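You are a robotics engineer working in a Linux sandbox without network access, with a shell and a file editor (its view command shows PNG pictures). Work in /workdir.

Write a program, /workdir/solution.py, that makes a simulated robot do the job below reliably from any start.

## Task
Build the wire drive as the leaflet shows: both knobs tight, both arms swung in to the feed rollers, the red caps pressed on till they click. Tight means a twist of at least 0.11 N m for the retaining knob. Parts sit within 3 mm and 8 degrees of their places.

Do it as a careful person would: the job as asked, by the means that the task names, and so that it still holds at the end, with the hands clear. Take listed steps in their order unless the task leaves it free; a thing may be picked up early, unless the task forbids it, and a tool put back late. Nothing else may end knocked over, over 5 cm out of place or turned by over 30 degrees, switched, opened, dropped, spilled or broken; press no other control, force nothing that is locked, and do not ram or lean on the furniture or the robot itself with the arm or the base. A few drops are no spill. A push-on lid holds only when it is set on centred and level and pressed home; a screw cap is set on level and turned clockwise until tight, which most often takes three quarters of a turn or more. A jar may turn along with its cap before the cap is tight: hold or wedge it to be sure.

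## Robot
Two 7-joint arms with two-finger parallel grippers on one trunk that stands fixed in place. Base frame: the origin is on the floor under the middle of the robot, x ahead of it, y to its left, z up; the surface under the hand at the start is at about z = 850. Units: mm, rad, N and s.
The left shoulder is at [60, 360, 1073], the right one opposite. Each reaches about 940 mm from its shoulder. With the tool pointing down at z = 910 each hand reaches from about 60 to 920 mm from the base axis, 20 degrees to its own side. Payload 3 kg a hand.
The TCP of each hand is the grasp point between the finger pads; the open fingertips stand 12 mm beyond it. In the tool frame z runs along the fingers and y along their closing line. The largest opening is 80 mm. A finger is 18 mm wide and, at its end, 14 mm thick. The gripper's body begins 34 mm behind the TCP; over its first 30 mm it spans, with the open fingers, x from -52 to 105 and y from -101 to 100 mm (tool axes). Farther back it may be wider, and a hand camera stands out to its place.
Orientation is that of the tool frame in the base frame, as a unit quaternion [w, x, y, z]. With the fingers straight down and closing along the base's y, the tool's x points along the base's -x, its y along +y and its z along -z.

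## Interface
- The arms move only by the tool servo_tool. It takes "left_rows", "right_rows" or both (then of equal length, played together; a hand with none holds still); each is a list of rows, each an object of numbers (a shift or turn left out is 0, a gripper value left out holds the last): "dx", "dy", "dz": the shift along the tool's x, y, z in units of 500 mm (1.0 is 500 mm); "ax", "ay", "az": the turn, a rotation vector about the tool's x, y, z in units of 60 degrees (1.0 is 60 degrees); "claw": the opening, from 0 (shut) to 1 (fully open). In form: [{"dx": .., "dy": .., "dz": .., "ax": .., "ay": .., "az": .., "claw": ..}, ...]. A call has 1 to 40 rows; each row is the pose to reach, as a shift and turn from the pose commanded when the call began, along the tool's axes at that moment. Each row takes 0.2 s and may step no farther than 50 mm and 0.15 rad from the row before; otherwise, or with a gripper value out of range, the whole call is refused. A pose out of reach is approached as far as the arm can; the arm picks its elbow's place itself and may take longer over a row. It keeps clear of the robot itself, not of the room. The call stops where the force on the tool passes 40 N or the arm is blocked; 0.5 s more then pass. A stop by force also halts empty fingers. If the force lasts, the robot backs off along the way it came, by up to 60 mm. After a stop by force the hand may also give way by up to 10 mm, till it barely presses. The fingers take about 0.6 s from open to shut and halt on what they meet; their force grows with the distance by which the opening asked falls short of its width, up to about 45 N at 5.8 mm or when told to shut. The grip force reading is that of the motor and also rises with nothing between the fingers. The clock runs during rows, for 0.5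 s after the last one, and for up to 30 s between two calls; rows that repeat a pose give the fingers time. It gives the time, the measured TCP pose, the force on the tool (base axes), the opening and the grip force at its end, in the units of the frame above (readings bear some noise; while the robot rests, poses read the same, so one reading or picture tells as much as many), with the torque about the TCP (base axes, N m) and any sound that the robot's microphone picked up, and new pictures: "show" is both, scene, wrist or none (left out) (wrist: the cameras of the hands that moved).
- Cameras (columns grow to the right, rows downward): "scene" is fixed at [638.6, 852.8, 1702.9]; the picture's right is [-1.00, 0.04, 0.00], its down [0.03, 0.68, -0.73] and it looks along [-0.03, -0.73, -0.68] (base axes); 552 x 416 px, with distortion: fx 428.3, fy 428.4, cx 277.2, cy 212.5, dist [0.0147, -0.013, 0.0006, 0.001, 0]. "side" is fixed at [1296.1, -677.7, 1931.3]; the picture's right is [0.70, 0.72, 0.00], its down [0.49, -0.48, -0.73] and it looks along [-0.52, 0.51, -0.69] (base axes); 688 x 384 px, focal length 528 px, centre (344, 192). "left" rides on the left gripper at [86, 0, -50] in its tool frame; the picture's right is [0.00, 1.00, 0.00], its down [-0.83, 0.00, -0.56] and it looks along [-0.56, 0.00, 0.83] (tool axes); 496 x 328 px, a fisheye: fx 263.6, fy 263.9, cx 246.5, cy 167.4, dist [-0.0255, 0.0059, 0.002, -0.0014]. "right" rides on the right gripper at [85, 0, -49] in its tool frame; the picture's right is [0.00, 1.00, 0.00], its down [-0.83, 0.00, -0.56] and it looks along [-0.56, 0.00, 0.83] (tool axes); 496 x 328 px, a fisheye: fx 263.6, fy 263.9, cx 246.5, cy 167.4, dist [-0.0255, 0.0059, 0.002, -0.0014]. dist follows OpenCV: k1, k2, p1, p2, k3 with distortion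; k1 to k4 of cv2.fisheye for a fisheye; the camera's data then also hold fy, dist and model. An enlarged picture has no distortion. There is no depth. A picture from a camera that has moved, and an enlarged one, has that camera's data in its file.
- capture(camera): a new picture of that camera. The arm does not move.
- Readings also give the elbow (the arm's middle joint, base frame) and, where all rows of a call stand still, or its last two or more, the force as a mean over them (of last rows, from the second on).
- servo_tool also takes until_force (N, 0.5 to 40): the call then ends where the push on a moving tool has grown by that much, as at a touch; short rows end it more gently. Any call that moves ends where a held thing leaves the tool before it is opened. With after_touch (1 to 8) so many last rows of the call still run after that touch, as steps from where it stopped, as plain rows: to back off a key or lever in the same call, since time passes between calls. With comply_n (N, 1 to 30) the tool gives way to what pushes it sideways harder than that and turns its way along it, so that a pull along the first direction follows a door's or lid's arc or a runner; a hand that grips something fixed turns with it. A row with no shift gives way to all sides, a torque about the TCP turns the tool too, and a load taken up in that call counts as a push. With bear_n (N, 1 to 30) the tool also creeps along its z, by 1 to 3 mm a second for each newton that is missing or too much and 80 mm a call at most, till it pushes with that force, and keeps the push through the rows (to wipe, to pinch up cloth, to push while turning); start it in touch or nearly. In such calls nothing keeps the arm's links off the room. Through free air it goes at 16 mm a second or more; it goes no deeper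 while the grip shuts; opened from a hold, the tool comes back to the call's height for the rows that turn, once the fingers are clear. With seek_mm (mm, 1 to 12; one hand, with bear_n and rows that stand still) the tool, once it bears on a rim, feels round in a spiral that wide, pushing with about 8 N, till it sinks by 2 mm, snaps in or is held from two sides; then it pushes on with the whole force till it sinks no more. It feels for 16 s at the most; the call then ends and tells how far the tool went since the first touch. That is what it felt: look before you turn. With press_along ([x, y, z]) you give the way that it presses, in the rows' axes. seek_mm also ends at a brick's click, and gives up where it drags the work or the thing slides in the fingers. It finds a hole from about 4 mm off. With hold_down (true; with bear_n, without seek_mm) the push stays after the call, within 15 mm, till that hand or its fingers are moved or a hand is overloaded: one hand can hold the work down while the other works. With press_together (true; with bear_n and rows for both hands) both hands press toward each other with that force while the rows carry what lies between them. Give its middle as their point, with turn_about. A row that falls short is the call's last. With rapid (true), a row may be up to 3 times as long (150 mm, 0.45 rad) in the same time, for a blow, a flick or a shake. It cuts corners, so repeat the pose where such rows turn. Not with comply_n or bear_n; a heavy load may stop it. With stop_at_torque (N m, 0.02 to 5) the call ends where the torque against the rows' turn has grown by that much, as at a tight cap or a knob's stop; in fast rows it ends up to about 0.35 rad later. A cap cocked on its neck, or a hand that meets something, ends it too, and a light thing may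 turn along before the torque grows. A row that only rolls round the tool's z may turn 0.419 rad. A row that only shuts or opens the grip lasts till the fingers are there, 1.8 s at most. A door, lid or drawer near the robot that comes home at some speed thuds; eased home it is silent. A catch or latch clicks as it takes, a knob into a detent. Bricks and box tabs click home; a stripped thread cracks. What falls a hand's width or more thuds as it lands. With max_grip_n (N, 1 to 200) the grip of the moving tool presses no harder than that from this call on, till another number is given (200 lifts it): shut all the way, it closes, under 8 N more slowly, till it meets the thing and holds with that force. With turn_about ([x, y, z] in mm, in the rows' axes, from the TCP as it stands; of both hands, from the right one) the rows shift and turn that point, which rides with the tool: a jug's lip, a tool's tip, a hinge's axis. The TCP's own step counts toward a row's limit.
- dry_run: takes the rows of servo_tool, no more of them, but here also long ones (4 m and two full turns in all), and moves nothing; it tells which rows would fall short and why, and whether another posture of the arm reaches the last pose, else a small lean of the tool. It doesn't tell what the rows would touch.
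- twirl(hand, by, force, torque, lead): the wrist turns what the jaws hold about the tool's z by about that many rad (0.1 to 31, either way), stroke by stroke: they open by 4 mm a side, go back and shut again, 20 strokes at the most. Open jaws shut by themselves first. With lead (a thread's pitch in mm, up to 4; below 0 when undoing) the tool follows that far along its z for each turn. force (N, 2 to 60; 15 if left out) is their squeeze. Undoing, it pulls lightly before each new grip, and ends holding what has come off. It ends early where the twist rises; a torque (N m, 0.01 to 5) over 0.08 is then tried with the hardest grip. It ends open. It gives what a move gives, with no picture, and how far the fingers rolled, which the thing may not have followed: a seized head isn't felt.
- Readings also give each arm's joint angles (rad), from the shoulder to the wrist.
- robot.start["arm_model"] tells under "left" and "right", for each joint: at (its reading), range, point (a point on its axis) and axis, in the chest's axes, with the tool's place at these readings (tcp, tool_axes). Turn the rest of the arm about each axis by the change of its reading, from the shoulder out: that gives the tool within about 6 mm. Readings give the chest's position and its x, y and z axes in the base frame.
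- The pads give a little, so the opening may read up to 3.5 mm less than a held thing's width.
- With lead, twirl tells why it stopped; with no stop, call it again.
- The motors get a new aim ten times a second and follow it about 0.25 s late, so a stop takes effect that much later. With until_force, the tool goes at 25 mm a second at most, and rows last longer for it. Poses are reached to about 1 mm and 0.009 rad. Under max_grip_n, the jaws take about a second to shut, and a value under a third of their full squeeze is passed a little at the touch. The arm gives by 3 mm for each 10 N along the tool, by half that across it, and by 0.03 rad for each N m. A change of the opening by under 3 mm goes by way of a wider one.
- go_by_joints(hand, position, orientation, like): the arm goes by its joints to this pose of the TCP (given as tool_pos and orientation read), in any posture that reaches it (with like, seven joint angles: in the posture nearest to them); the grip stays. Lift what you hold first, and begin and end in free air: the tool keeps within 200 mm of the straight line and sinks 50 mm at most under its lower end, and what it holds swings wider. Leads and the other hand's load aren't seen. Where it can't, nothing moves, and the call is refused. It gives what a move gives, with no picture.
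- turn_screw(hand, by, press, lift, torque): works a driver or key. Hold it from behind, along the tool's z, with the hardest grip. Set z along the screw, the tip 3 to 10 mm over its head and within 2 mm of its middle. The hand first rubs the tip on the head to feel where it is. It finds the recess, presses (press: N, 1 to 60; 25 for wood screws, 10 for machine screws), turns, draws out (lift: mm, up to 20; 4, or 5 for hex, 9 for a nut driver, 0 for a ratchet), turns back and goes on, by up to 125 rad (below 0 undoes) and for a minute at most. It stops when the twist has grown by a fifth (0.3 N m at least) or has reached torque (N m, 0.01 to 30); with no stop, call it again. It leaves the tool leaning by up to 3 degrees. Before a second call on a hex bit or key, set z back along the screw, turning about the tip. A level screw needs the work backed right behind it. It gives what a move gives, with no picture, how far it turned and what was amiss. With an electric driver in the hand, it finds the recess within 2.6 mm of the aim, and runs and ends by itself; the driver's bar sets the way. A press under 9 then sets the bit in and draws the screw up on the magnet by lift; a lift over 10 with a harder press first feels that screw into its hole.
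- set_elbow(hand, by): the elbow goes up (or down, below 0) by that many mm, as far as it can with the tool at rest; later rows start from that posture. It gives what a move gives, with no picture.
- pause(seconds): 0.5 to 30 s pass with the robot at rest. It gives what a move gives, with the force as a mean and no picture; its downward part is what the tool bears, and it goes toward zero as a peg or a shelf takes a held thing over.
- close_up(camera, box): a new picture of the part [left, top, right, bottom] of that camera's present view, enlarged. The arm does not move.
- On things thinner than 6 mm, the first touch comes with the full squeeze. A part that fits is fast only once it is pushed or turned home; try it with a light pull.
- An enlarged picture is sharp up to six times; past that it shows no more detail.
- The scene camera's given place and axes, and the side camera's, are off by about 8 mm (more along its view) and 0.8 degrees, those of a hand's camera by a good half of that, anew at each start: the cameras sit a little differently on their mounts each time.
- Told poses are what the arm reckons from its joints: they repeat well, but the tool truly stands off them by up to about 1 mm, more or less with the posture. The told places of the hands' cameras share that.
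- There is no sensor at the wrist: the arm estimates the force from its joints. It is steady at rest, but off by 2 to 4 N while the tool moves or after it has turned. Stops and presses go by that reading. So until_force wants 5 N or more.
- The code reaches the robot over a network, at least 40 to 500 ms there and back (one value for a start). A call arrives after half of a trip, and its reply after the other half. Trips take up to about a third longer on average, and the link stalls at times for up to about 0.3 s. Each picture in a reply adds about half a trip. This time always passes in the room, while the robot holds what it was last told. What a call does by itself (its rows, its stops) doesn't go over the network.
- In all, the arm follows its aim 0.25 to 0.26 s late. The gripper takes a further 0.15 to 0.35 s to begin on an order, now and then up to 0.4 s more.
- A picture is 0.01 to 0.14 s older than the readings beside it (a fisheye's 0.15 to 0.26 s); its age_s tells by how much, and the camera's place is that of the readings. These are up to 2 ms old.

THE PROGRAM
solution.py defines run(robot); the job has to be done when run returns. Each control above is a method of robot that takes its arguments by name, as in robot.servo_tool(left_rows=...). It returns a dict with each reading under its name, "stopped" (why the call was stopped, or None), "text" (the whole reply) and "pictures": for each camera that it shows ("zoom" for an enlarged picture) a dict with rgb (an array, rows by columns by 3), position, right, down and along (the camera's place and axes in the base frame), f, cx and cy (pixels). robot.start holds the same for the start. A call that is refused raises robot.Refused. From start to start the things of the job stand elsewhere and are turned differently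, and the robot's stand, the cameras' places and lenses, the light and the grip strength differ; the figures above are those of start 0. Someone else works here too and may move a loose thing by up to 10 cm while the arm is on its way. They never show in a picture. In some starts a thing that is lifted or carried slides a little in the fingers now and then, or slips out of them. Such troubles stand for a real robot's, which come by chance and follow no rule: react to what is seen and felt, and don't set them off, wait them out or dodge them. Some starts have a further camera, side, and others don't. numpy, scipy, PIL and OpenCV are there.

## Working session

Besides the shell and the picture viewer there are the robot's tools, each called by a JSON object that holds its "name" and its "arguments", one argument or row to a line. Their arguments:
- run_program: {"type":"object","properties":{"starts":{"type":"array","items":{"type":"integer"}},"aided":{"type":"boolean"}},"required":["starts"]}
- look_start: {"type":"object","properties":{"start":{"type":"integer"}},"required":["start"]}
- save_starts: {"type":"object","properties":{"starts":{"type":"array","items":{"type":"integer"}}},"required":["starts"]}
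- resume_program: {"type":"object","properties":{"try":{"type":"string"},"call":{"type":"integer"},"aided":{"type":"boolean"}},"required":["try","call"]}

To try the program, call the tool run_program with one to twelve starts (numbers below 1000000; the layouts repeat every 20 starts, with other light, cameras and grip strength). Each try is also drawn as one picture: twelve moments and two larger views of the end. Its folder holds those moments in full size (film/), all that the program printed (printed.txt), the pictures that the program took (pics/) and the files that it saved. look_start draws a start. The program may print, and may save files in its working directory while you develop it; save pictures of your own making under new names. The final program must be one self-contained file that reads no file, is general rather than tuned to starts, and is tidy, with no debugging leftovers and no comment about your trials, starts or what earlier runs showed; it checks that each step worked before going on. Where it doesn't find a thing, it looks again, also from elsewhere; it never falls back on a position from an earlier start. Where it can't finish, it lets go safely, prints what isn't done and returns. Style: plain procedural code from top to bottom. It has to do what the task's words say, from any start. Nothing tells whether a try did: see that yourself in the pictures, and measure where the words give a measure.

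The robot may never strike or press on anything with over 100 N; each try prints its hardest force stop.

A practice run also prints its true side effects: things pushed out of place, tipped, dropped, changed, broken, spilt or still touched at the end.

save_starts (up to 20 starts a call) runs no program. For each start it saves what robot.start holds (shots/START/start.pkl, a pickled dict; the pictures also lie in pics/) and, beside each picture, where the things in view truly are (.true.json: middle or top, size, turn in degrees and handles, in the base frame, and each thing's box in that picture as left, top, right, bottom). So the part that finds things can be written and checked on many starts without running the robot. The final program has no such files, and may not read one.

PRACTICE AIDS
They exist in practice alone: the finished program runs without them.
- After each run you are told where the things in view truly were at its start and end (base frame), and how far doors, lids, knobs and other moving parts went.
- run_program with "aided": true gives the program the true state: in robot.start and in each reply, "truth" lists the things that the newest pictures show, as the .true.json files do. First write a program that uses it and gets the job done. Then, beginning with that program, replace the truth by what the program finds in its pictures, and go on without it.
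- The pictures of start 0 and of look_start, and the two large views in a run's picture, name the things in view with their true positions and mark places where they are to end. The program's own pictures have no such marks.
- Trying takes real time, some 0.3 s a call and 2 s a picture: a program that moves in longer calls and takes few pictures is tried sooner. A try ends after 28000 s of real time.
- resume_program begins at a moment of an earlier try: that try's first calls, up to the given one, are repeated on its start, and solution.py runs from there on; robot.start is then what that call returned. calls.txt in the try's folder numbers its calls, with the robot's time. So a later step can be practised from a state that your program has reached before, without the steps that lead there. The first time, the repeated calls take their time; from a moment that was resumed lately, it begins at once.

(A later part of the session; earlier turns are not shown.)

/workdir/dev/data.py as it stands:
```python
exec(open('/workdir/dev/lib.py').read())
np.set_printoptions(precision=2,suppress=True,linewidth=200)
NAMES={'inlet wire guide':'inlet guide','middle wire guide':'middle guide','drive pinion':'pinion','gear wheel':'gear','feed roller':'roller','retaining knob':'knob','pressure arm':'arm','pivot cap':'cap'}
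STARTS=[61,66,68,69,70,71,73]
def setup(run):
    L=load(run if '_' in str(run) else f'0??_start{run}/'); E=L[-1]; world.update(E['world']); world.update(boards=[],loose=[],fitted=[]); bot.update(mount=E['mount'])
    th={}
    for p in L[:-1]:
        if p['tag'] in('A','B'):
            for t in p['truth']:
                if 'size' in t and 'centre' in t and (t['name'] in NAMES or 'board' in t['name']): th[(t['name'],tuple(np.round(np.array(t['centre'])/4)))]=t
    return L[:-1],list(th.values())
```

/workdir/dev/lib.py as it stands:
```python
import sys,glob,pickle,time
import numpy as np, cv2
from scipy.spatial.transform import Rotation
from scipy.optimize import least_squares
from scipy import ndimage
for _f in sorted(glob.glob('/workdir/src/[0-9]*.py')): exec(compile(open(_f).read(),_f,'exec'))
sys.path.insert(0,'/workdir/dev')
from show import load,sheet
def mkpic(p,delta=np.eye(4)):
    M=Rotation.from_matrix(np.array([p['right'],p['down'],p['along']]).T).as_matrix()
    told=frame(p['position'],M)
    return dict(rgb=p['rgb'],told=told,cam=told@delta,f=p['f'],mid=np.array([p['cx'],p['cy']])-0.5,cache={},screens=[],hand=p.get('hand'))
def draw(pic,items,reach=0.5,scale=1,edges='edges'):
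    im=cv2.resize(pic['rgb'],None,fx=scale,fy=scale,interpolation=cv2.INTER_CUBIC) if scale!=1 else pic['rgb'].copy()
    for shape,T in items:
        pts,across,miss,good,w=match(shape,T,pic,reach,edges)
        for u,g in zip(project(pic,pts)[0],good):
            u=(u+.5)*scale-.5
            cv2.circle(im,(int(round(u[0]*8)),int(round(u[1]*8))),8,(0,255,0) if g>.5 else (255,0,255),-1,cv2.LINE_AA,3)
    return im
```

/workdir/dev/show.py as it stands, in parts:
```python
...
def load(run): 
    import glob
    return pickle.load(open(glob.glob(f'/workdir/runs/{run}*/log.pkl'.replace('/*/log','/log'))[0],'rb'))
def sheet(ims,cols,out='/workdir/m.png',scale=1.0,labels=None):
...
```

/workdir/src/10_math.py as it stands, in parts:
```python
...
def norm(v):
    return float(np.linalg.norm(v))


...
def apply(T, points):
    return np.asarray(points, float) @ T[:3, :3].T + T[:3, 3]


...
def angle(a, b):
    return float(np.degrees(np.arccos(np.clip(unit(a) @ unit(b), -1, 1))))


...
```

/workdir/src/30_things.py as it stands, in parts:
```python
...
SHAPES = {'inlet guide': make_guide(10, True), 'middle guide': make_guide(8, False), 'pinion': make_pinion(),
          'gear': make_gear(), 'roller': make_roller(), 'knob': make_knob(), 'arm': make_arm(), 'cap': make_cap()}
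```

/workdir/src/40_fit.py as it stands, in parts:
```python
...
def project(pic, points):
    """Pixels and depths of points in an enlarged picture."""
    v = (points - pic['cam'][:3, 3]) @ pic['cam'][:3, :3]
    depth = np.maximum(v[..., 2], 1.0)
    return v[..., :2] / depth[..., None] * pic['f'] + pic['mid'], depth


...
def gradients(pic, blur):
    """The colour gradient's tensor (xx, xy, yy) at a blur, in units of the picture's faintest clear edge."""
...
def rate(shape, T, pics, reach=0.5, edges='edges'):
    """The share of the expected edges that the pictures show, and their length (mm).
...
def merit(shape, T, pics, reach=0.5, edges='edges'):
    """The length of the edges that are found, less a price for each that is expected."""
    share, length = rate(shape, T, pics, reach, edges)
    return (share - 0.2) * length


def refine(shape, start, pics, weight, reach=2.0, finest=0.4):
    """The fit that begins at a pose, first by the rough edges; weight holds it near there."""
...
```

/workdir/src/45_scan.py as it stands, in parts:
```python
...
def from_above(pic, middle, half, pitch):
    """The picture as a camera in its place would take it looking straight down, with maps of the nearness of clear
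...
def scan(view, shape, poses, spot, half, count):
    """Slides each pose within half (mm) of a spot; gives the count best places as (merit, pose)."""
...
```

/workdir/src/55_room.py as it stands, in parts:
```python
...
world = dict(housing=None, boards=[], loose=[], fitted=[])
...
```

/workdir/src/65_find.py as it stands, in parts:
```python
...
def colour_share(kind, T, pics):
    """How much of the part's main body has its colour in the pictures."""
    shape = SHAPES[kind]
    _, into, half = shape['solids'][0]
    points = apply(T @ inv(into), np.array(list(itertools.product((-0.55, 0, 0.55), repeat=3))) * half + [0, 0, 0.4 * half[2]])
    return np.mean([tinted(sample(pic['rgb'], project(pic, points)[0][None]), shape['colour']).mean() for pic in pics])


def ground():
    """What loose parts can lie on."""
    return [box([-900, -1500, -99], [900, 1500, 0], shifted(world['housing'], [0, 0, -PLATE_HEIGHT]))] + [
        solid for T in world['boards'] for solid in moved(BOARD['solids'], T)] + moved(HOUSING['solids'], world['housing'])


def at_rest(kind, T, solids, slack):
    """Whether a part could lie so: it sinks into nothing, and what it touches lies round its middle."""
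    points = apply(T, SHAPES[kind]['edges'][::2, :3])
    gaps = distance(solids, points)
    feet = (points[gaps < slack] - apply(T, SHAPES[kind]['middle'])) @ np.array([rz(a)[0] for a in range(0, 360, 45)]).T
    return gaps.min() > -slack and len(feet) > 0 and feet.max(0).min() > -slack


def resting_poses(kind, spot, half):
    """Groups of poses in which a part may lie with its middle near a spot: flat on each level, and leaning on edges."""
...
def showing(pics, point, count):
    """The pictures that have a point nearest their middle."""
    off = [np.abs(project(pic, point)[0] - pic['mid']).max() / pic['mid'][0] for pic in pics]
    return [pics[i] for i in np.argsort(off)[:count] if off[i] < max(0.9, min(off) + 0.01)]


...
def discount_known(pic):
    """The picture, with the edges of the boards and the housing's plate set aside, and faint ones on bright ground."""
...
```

```bash
cd /workdir && export OMP_NUM_THREADS=1 OPENBLAS_NUM_THREADS=1; cat > dev/dbg.py <<'E'
exec(open('/workdir/dev/data.py').read())
ims=[];lab=[]
for s,kind,c in eval(sys.argv[1]):
    L,th=setup(s); world['boards']=pickle.load(open(f'/tmp/det{s}.pkl','rb'))[1]
    A=[discount_known(p) for p in L if p['tag']=='A']; c=np.array(c,float); sh=SHAPES[kind]
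    seen=showing(A,c,1); pic=seen[0]; view=from_above(pic,pic['point'],150,1.2); spot=np.r_[c[:2],pic['point'][2]]; G=[]
    for poses in resting_poses(kind,spot,33):
        for sc,T in scan(view,sh,poses,spot,33,2):
            if norm(apply(T,sh['middle'])[:2]-c[:2])<14:
                F=refine(sh,T,seen,np.diag([0,0,3,300,300,0]),2,.5); G.append((sc,T,F,merit(sh,F,seen)))
                print(s,kind,round(sc),apply(T,sh['middle'])-c,round(angle(T[:3,2],[0,0,1])),round(colour_share(kind,T,[view]),2),at_rest(kind,T,ground(),6),'->',apply(F,sh['middle'])-c,round(angle(F[:3,2],[0,0,1])),np.round(rate(sh,F,seen),2))
    _,T,F,_=max(G,key=lambda g:g[3])
    p=pic; u=project(p,c)[0].astype(int); 
    for it,e in (([],'edges'),([(sh,T)],'edges'),([(sh,F)],'edges')):
        im=np.pad(draw(p,it,.5,2,e),((220,220),(220,220),(0,0))); ims.append(im[2*u[1]:2*u[1]+440,2*u[0]:2*u[0]+440])
    g=gradients(p,1.4); g=g[...,0]+g[...,2]; g=(255*g/(g+1)).astype(np.uint8); g=np.pad(cv2.resize(g,None,fx=2,fy=2),220); ims.append(g[2*u[1]:2*u[1]+440,2*u[0]:2*u[0]+440])
sheet(ims,4,scale=.8)
E
python dev/dbg.py "[(61,'pinion',[472,319,869]),(68,'gear',[650,250,868]),(70,'gear',[633,387,863]),(73,'gear',[669,212,867]),(70,'inlet guide',[660,268,881])]"
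```

```text
61 pinion 64 [-3.45 -2.3   2.17] 0 1.0 True -> [-2.87 -1.42  2.29] 1 [  0.05 414.3 ]
61 pinion 54 [-7.77 -3.33 12.17] 180 1.0 True -> [-5.5  -4.36 12.26] 177 [  0.07 363.98]
61 pinion 14 [-6.61 -2.2  15.57] 90 1.0 False -> [-6.89 -2.11 15.41] 90 [  0.06 471.47]
61 pinion 45 [-5.53 -3.32 14.48] 130 1.0 True -> [-7.3  -2.17 14.22] 133 [  0.09 395.09]
61 pinion 46 [  1.22  -3.65 -13.93] 0 1.0 False -> [  0.6   -3.28 -13.98] 1 [  0.06 418.32]
61 pinion 61 [-2.35 -3.53 -3.93] 180 1.0 False -> [-3.33 -3.03 -3.94] 177 [  0.06 351.66]
61 pinion 16 [-8.17 -3.5  -0.53] 90 1.0 True -> [-8.07 -3.25 -0.77] 92 [  0.06 471.17]
61 pinion 35 [ 1.17 -4.69 -1.62] 130 1.0 False -> [ 0.78 -5.23 -1.97] 134 [  0.07 389.26]
61 pinion 59 [-1.16 -4.65 -7.14] 23 1.0 True -> [-0.8  -4.52 -7.34] 23 [  0.11 429.25]
61 pinion 56 [-1.17 -3.51 -1.95] 166 1.0 True -> [-0.82 -4.34 -1.86] 163 [  0.13 349.69]
61 pinion 53 [ 1.16 -2.32 -7.14] 23 1.0 False -> [ 1.47 -3.21 -6.69] 23 [  0.18 368.91]
61 pinion 59 [-1.17 -2.33 -0.91] 148 1.0 False -> [-2.54 -1.86 -0.81] 151 [  0.11 356.37]
61 pinion 74 [ 1.16 -3.49 -4.94] 32 1.0 True -> [ 0.73 -4.46 -4.39] 27 [  0.16 393.75]
61 pinion 59 [-1.17 -3.5  -0.91] 148 1.0 True -> [-2.86 -3.27 -0.99] 148 [  0.07 358.47]
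68 gear 8 [ 2.3  -5.75  3.7 ] 0 1.0 True -> [ 3.89 -5.19  3.71] 3 [  0.05 419.79]
68 gear 16 [-5.48 -2.19 19.2 ] 90 1.0 True -> [-5.93 -4.01 19.21] 89 [  0.04 391.63]
68 gear 6 [ 3.49 -8.14  2.96] 90 1.0 True -> [ 3.59 -8.61  2.98] 90 [  0.06 431.02]
68 gear 41 [ 1.18  0.   -0.31] 41 1.0 True -> [ 0.5  -0.55  0.45] 43 [  0.43 506.17]
70 gear 73 [-4.6  -2.3   8.58] 0 1.0 False -> [-4.63 -1.05  8.69] 4 [  0.1  430.83]
70 gear 14 [-4.39  2.19 24.08] 90 1.0 False -> [-3.37  1.54 24.12] 91 [  0.07 501.14]
70 gear 57 [ 3.65  0.   -7.51] 0 1.0 True -> [ 4.48  0.36 -7.57] 3 [  0.11 422.86]
70 gear 18 [10.46 -2.32  7.99] 90 0.93 True -> [11.28 -4.3   8.05] 90 [  0.03 498.67]
70 gear 73 [ 2.37 -1.18 -2.7 ] 14 1.0 True -> [ 2.05 -0.89 -2.75] 16 [  0.16 443.85]
73 gear 14 [-1.15 -1.15  4.88] 0 1.0 True -> [-0.38 -0.55  4.82] 3 [  0.06 381.28]
73 gear 4 [-8.05 -8.05  4.88] 0 1.0 True -> [-9.1  -7.58  4.85] 1 [  0.04 384.68]
73 gear 3 [-3.28  3.28 20.38] 90 1.0 True -> [-4.85  3.1  20.26] 91 [  0.06 478.13]
73 gear 20 [  3.65  -8.51 -11.4 ] 0 1.0 False -> [  3.16  -7.91 -11.33] 2 [  0.08 395.13]
73 gear 4 [ -7.3  -10.95 -11.4 ] 0 1.0 False -> [ -6.37 -11.83 -11.47] 1 [  0.03 388.94]
73 gear 35 [ 0.   -1.18 -1.3 ] 32 1.0 True -> [ 0.34 -0.98 -0.31] 39 [  0.4  492.25]
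70 inlet guide 70 [-6.73 -1.12  0.58] 0 1.0 True -> [-6.73 -0.97 -0.2 ] 1 [  0.68 227.06]
70 inlet guide 24 [-5.63  1.13 -1.42] 90 1.0 True -> [-6.59  1.05 -0.35] 88 [  0.36 226.06]
70 inlet guide 22 [ 4.44  0.   -4.42] 90 0.96 True -> [ 4.82 -0.58 -4.42] 92 [  0.24 251.16]
70 inlet guide 11 [-3.33  0.   -4.42] 90 0.89 True -> [-3.93 -0.45 -3.97] 87 [  0.23 264.73]
70 inlet guide 34 [-11.87  -2.16   9.19] 54 1.0 False -> [-11.49  -1.92   9.06] 57 [  0.27 192.12]
70 inlet guide 11 [ 4.32 -3.24  9.19] 54 0.37 False -> [ 4.56 -3.06  8.94] 55 [  0.16 166.77]
```

View /workdir/m.png

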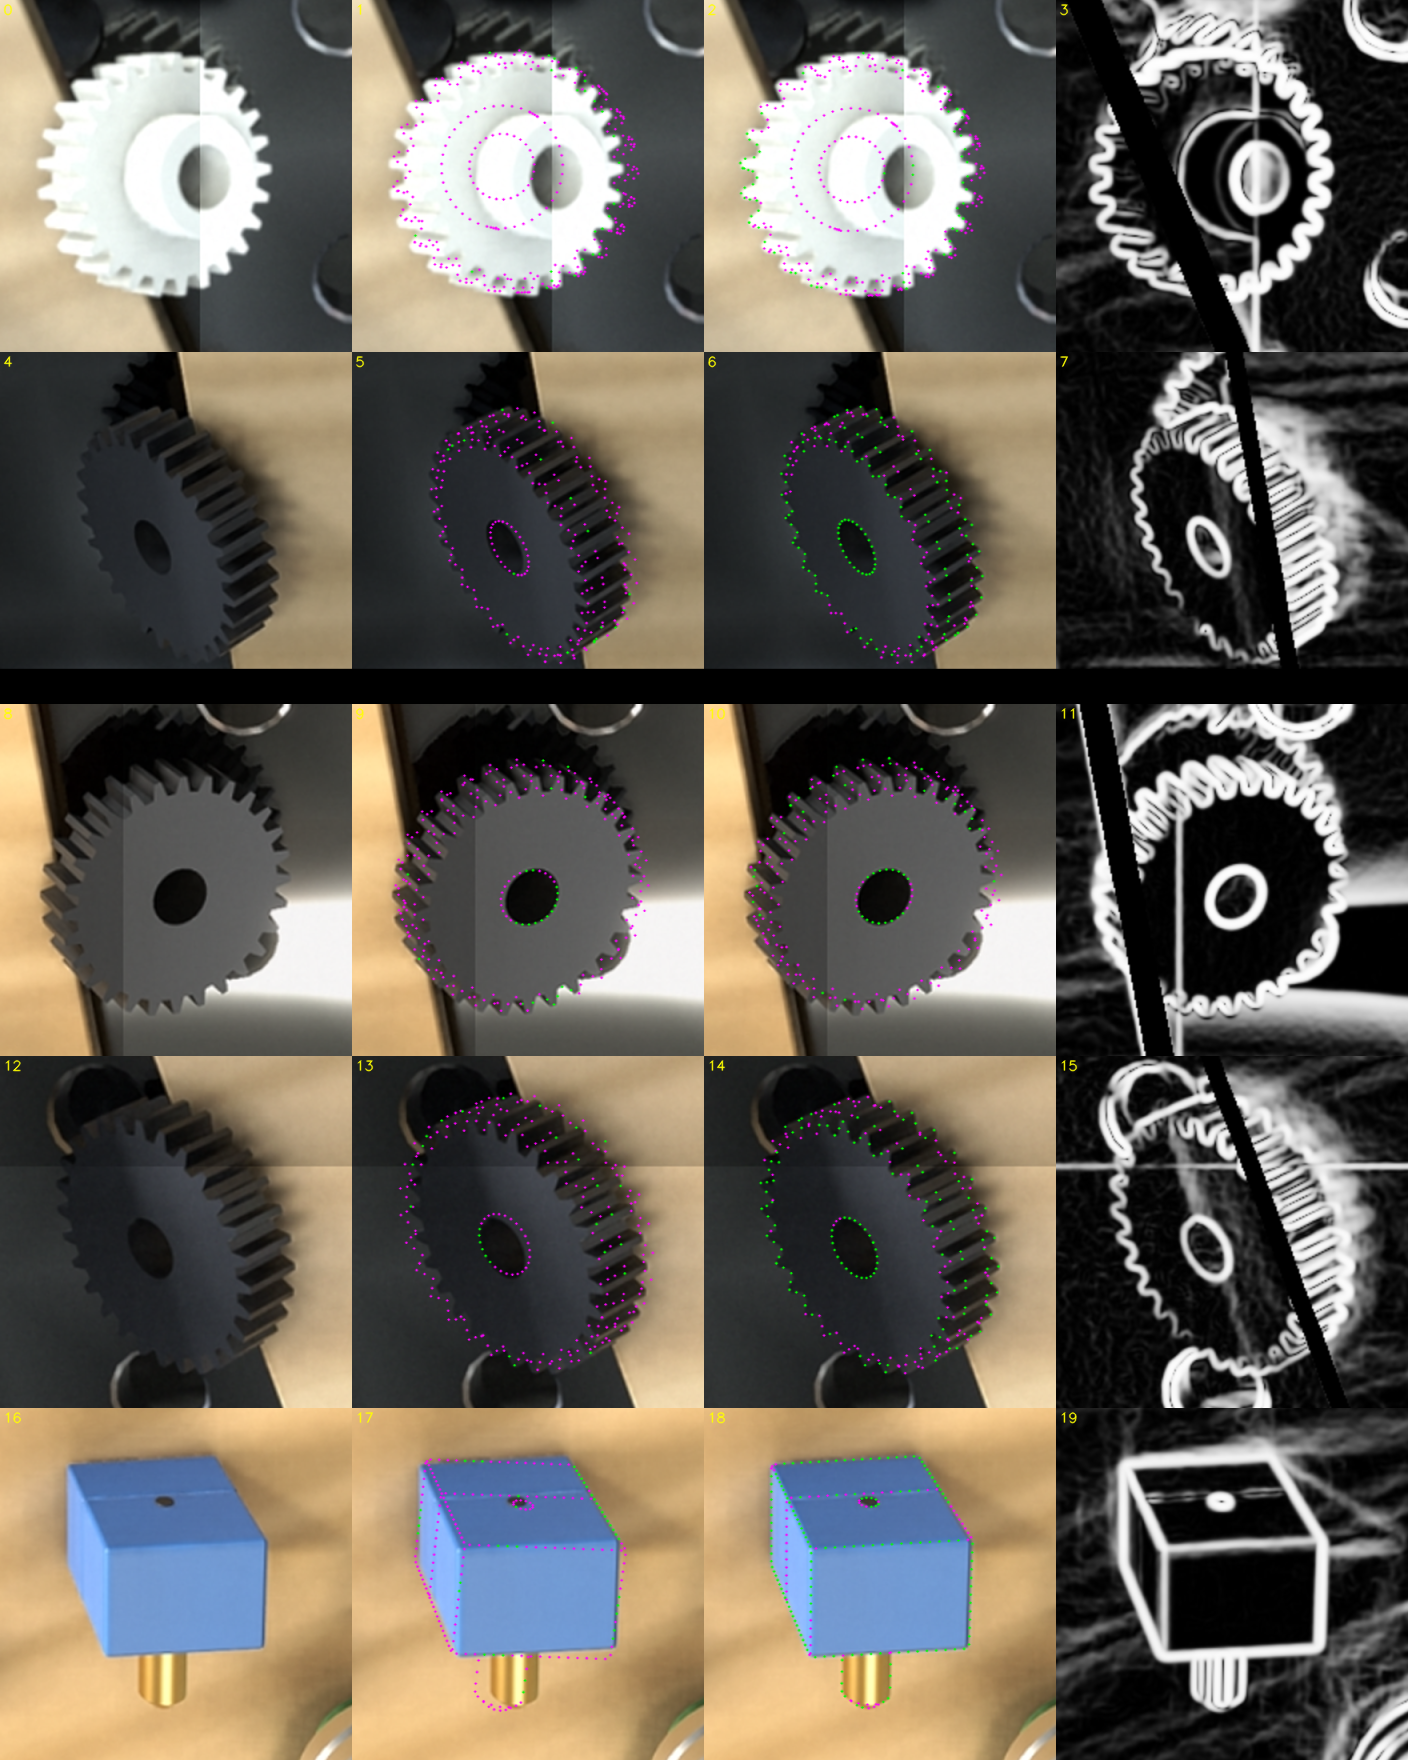

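```bash
cd /workdir && wc -l src/* dev/*.py && cat src/00_head.py src/10_math.py src/20_shapes.py
```

```text
    14 src/00_head.py
    78 src/10_math.py
   142 src/20_shapes.py
   134 src/30_things.py
   140 src/40_fit.py
    64 src/45_scan.py
   199 src/50_robot.py
    89 src/55_room.py
    85 src/60_calibrate.py
   163 src/65_find.py
    34 src/70_grasp.py
    22 dev/a.py
    17 dev/b.py
    10 dev/build.py
    29 dev/c.py
    12 dev/cal.py
    10 dev/d.py
    12 dev/data.py
    17 dev/dbg.py
    28 dev/det.py
    12 dev/e.py
    32 dev/geo.py
    25 dev/hooks.py
    20 dev/lib.py
    18 dev/mk.py
    15 dev/mont.py
    16 dev/show.py
    18 dev/t_calib.py
    20 dev/t_phys.py
    61 dev/t_phys2.py
    70 dev/t_phys3.py
    59 dev/t_phys4.py
    77 dev/t_phys5.py
    78 dev/t_phys6.py
    68 dev/t_phys7.py
    17 dev/t_survey.py
    23 dev/t_survey2.py
    15 dev/truth_all.py
    64 dev/x_base.py
  2007 total
"""Builds the wire drive of the leaflet.

The hand cameras are calibrated on the housing. Each part is then found by its edges, picked up, turned the right
way up if need be, measured in the fingers, put on its pins and checked. Lengths are in mm, angles in degrees.
"""
import itertools

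import cv2
import numpy as np
from scipy import ndimage
from scipy.optimize import least_squares
from scipy.spatial.transform import Rotation


# ---------------------------------------------------------------- poses

def rot(vector):
    return cv2.Rodrigues(np.asarray(vector, float))[0]


def rotvec(matrix):
    return Rotation.from_matrix(matrix).as_rotvec()


def rx(degrees):
    return rot([np.radians(degrees), 0, 0])


def ry(degrees):
    return rot([0, np.radians(degrees), 0])


def rz(degrees):
    return rot([0, 0, np.radians(degrees)])


def unit(v):
    v = np.asarray(v, float)
    return v / np.maximum(np.linalg.norm(v, axis=-1, keepdims=True), 1e-9)


def norm(v):
    return float(np.linalg.norm(v))


def frame(place=(0, 0, 0), axes=None):
    """A pose as a 4 x 4 matrix."""
    T = np.eye(4)
    T[:3, 3] = place
    if axes is not None:
        T[:3, :3] = axes
    return T


def inv(T):
    return frame(-T[:3, :3].T @ T[:3, 3], T[:3, :3].T)


def apply(T, points):
    return np.asarray(points, float) @ T[:3, :3].T + T[:3, 3]


def shifted(T, by):
    return frame(by) @ T


def turned(T, axes, about=None):
    """The pose T turned by a rotation of the outer frame about a point (its own origin if none)."""
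    about = T[:3, 3] if about is None else np.asarray(about, float)
    return frame(about - axes @ about, axes) @ T


def angle(a, b):
    return float(np.degrees(np.arccos(np.clip(unit(a) @ unit(b), -1, 1))))


def heading(v):
    return float(np.degrees(np.arctan2(v[1], v[0])))


def wrap(degrees, period=360.0):
    return (degrees + period / 2) % period - period / 2


def swing(a, b):
    """The least rotation that takes direction a to direction b."""
    axis = np.cross(a, b)
    if norm(axis) < 1e-9:
        axis = np.cross(a, [0.6, 0.8, 0.01])
    return rot(unit(axis) * np.radians(angle(a, b)))


# ---------------------------------------------------------------- shapes
# A shape is a list of solids (for hiding and for clearance) and a table of edge samples with the columns
# point, tangent, the normals of the two faces that meet there, length, and its sort.

SHARP, OUTLINE_ONLY, BUSY, PLAIN = 0, 1, 12, 13


def edge_rows(a, b, n1, n2, step, sort=SHARP):
    a, b = np.asarray(a, float), np.asarray(b, float)
    n = max(1, round(norm(b - a) / step))
    return [np.r_[a + (b - a) * (i + 0.5) / n, unit(b - a), n1, n2, norm(b - a) / n, sort] for i in range(n)]


def placed(rows, T):
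    rows = np.array(rows)
    rows[:, :3] = apply(T, rows[:, :3])
    for i in (3, 6, 9):
        rows[:, i:i + 3] = rows[:, i:i + 3] @ T[:3, :3].T
    return rows


def lathe(profile, T=np.eye(4), step=1.5, hidden=()):
    """Edges of a body of revolution; its (radius, z) profile runs outward below and inward on top."""
    profile = np.array(profile, float)
    way = unit(np.diff(profile, axis=0))
    normals = np.c_[way[:, 1], -way[:, 0]]
    rows = []
    for i in range(1, len(profile) - 1):
        r, z = profile[i]
        n = max(12, round(2 * np.pi * r / step))
        for a in np.arange(n) * 2 * np.pi / n if i not in hidden else []:
            c, s = np.cos(a), np.sin(a)
            faces = [(q * c, q * s, w) for q, w in normals[i - 1:i + 1]]
            rows.append(np.r_[r * c, r * s, z, -s, c, 0, faces[0], faces[1], 2 * np.pi * r / n, SHARP])
    for (r0, z0), (r1, z1), (q, w) in zip(profile, profile[1:], normals):
        if q > 0.5 and z1 - z0 > 1.9:
            for a in np.arange(48) * np.pi / 24:
                c, s = np.cos(a), np.sin(a)
                faces = [(q * np.cos(a + d), q * np.sin(a + d), w) for d in (-np.pi / 48, np.pi / 48)]
                rows += edge_rows([r0 * c, r0 * s, z0], [r1 * c, r1 * s, z1], *faces, 1.5 * step, OUTLINE_ONLY)
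    return placed(rows, T)


def prism(outline, z0, z1, step=1.5, posts=None):
    """Edges of an upright prism on an anticlockwise outline; posts picks the corners with upright edges."""
    outline = np.array(outline, float)
    way = unit(np.roll(outline, -1, 0) - outline)
    normals = np.c_[way[:, 1], -way[:, 0], np.zeros(len(way))]
    rows = []
    for i, (a, b) in enumerate(zip(outline, np.roll(outline, -1, 0))):
        rows += edge_rows([*a, z1], [*b, z1], normals[i], [0, 0, 1], step)
        rows += edge_rows([*a, z0], [*b, z0], normals[i], [0, 0, -1], step)
        if posts is None or posts(i):
            rows += edge_rows([*a, z0], [*a, z1], normals[i - 1], normals[i], step if posts is None else 3 * step)
    return np.array(rows)


def block(lo, hi, step=1.5):
    return prism([(lo[0], lo[1]), (hi[0], lo[1]), (hi[0], hi[1]), (lo[0], hi[1])], lo[2], hi[2], step)


def seam(x, y, z):
    """A level line round a block of these half widths."""
    corners = [(-x, -y, z), (x, -y, z), (x, y, z), (-x, y, z)]
    normals = [(0, -1, 0), (1, 0, 0), (0, 1, 0), (-1, 0, 0)]
    return np.array([r for i, n in enumerate(normals) for r in edge_rows(corners[i], corners[(i + 1) % 4], n, n, 1.5)])


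def ring(radius, centre, normal):
    """A circle on a face: the mouth of a hole or a mark."""
    rows = lathe([(radius + 1, 0), (radius, 0), (radius - 1, 0)], frame(centre, swing([0, 0, 1], normal)), 1.2)
    return rows


def teeth(count, root, tip, z0, z1, root_half, tip_half):
    outline = []
    for k in range(count):
        for r, y in ((root, -root_half), (tip, -tip_half), (tip, tip_half), (root, root_half)):
            outline.append((rz(360 * k / count) @ [r, y, 0])[:2])
    return prism(outline, z0, z1, 2.0, lambda i: i % 4 in (1, 2))


def fringe(radius, height):
    """How a toothed wheel looks, however it is turned: busy round the rim, plain on the faces."""
    rows, length = [], radius * np.pi / 12
    for way, along, up in (rz(a).T for a in range(0, 360, 10)):
        rows.append(np.r_[radius * way + up * height / 2, along, way, way, length, BUSY])
        for level, normal in (0 * up, -up), (height * up, up):
            rows.append(np.r_[radius * way + level, along, normal, normal, length, BUSY])
            rows.append(np.r_[(radius - 5) * way + level, along, normal, normal, length, PLAIN])
    return np.array(rows)


def cylinder(radius, z0, z1, T=np.eye(4)):
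    return True, inv(T @ frame([0, 0, (z0 + z1) / 2])), np.array([radius, radius, (z1 - z0) / 2])


def box(lo, hi, T=np.eye(4)):
    return False, inv(T @ frame(np.add(lo, hi) / 2)), np.subtract(hi, lo) / 2.0


def moved(solids, T):
    back = inv(T)
    return [(is_round, into @ back, half) for is_round, into, half in solids]


def distance(solids, points):
    """Distance of each point from the nearest solid, below 0 inside it."""
    best = np.full(len(points), 1e3)
    for is_round, into, half in solids:
        p = np.abs(apply(into, points))
        d = np.c_[np.hypot(p[:, 0], p[:, 1]) - half[0], p[:, 2] - half[2]] if is_round else p - half
        best = np.minimum(best, np.linalg.norm(np.maximum(d, 0), axis=1) + np.minimum(d.max(1), 0))
    return best


def lowest(solids, T):
    """The height of the lowest point of solids at a pose, or at each of several."""
    levels = []
    for is_round, into, half in solids:
        row = (T @ inv(into))[..., 2, :]
        wide = np.hypot(row[..., 0], row[..., 1]) * half[0] if is_round else np.abs(row[..., :2]) @ half[:2]
        levels.append(row[..., 3] - np.abs(row[..., 2]) * half[2] - wide)
    return np.min(levels, axis=0)


def hidden_by(solids, points, eye, shrink):
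    """Which points have a solid, made smaller by shrink, between them and the eye."""
    hidden = np.zeros(len(points), bool)
    for is_round, into, half in solids:
        p, half = apply(into, points), half - shrink
        d = apply(into, eye) - p
        d[np.abs(d) < 1e-9] = 1e-9
        near, far = -p / d - half / np.abs(d), -p / d + half / np.abs(d)
        if is_round:
            a, b = d[:, 0] ** 2 + d[:, 1] ** 2, p[:, 0] * d[:, 0] + p[:, 1] * d[:, 1]
            reach = np.sqrt(np.maximum(b * b - a * (p[:, 0] ** 2 + p[:, 1] ** 2 - half[0] ** 2), 0))
            near[:, :2], far[:, :2] = ((-b - reach) / a)[:, None], ((-b + reach) / a)[:, None]
        hidden |= np.maximum(near.max(1), 0) < np.minimum(far.min(1), 1)
    return hidden
```

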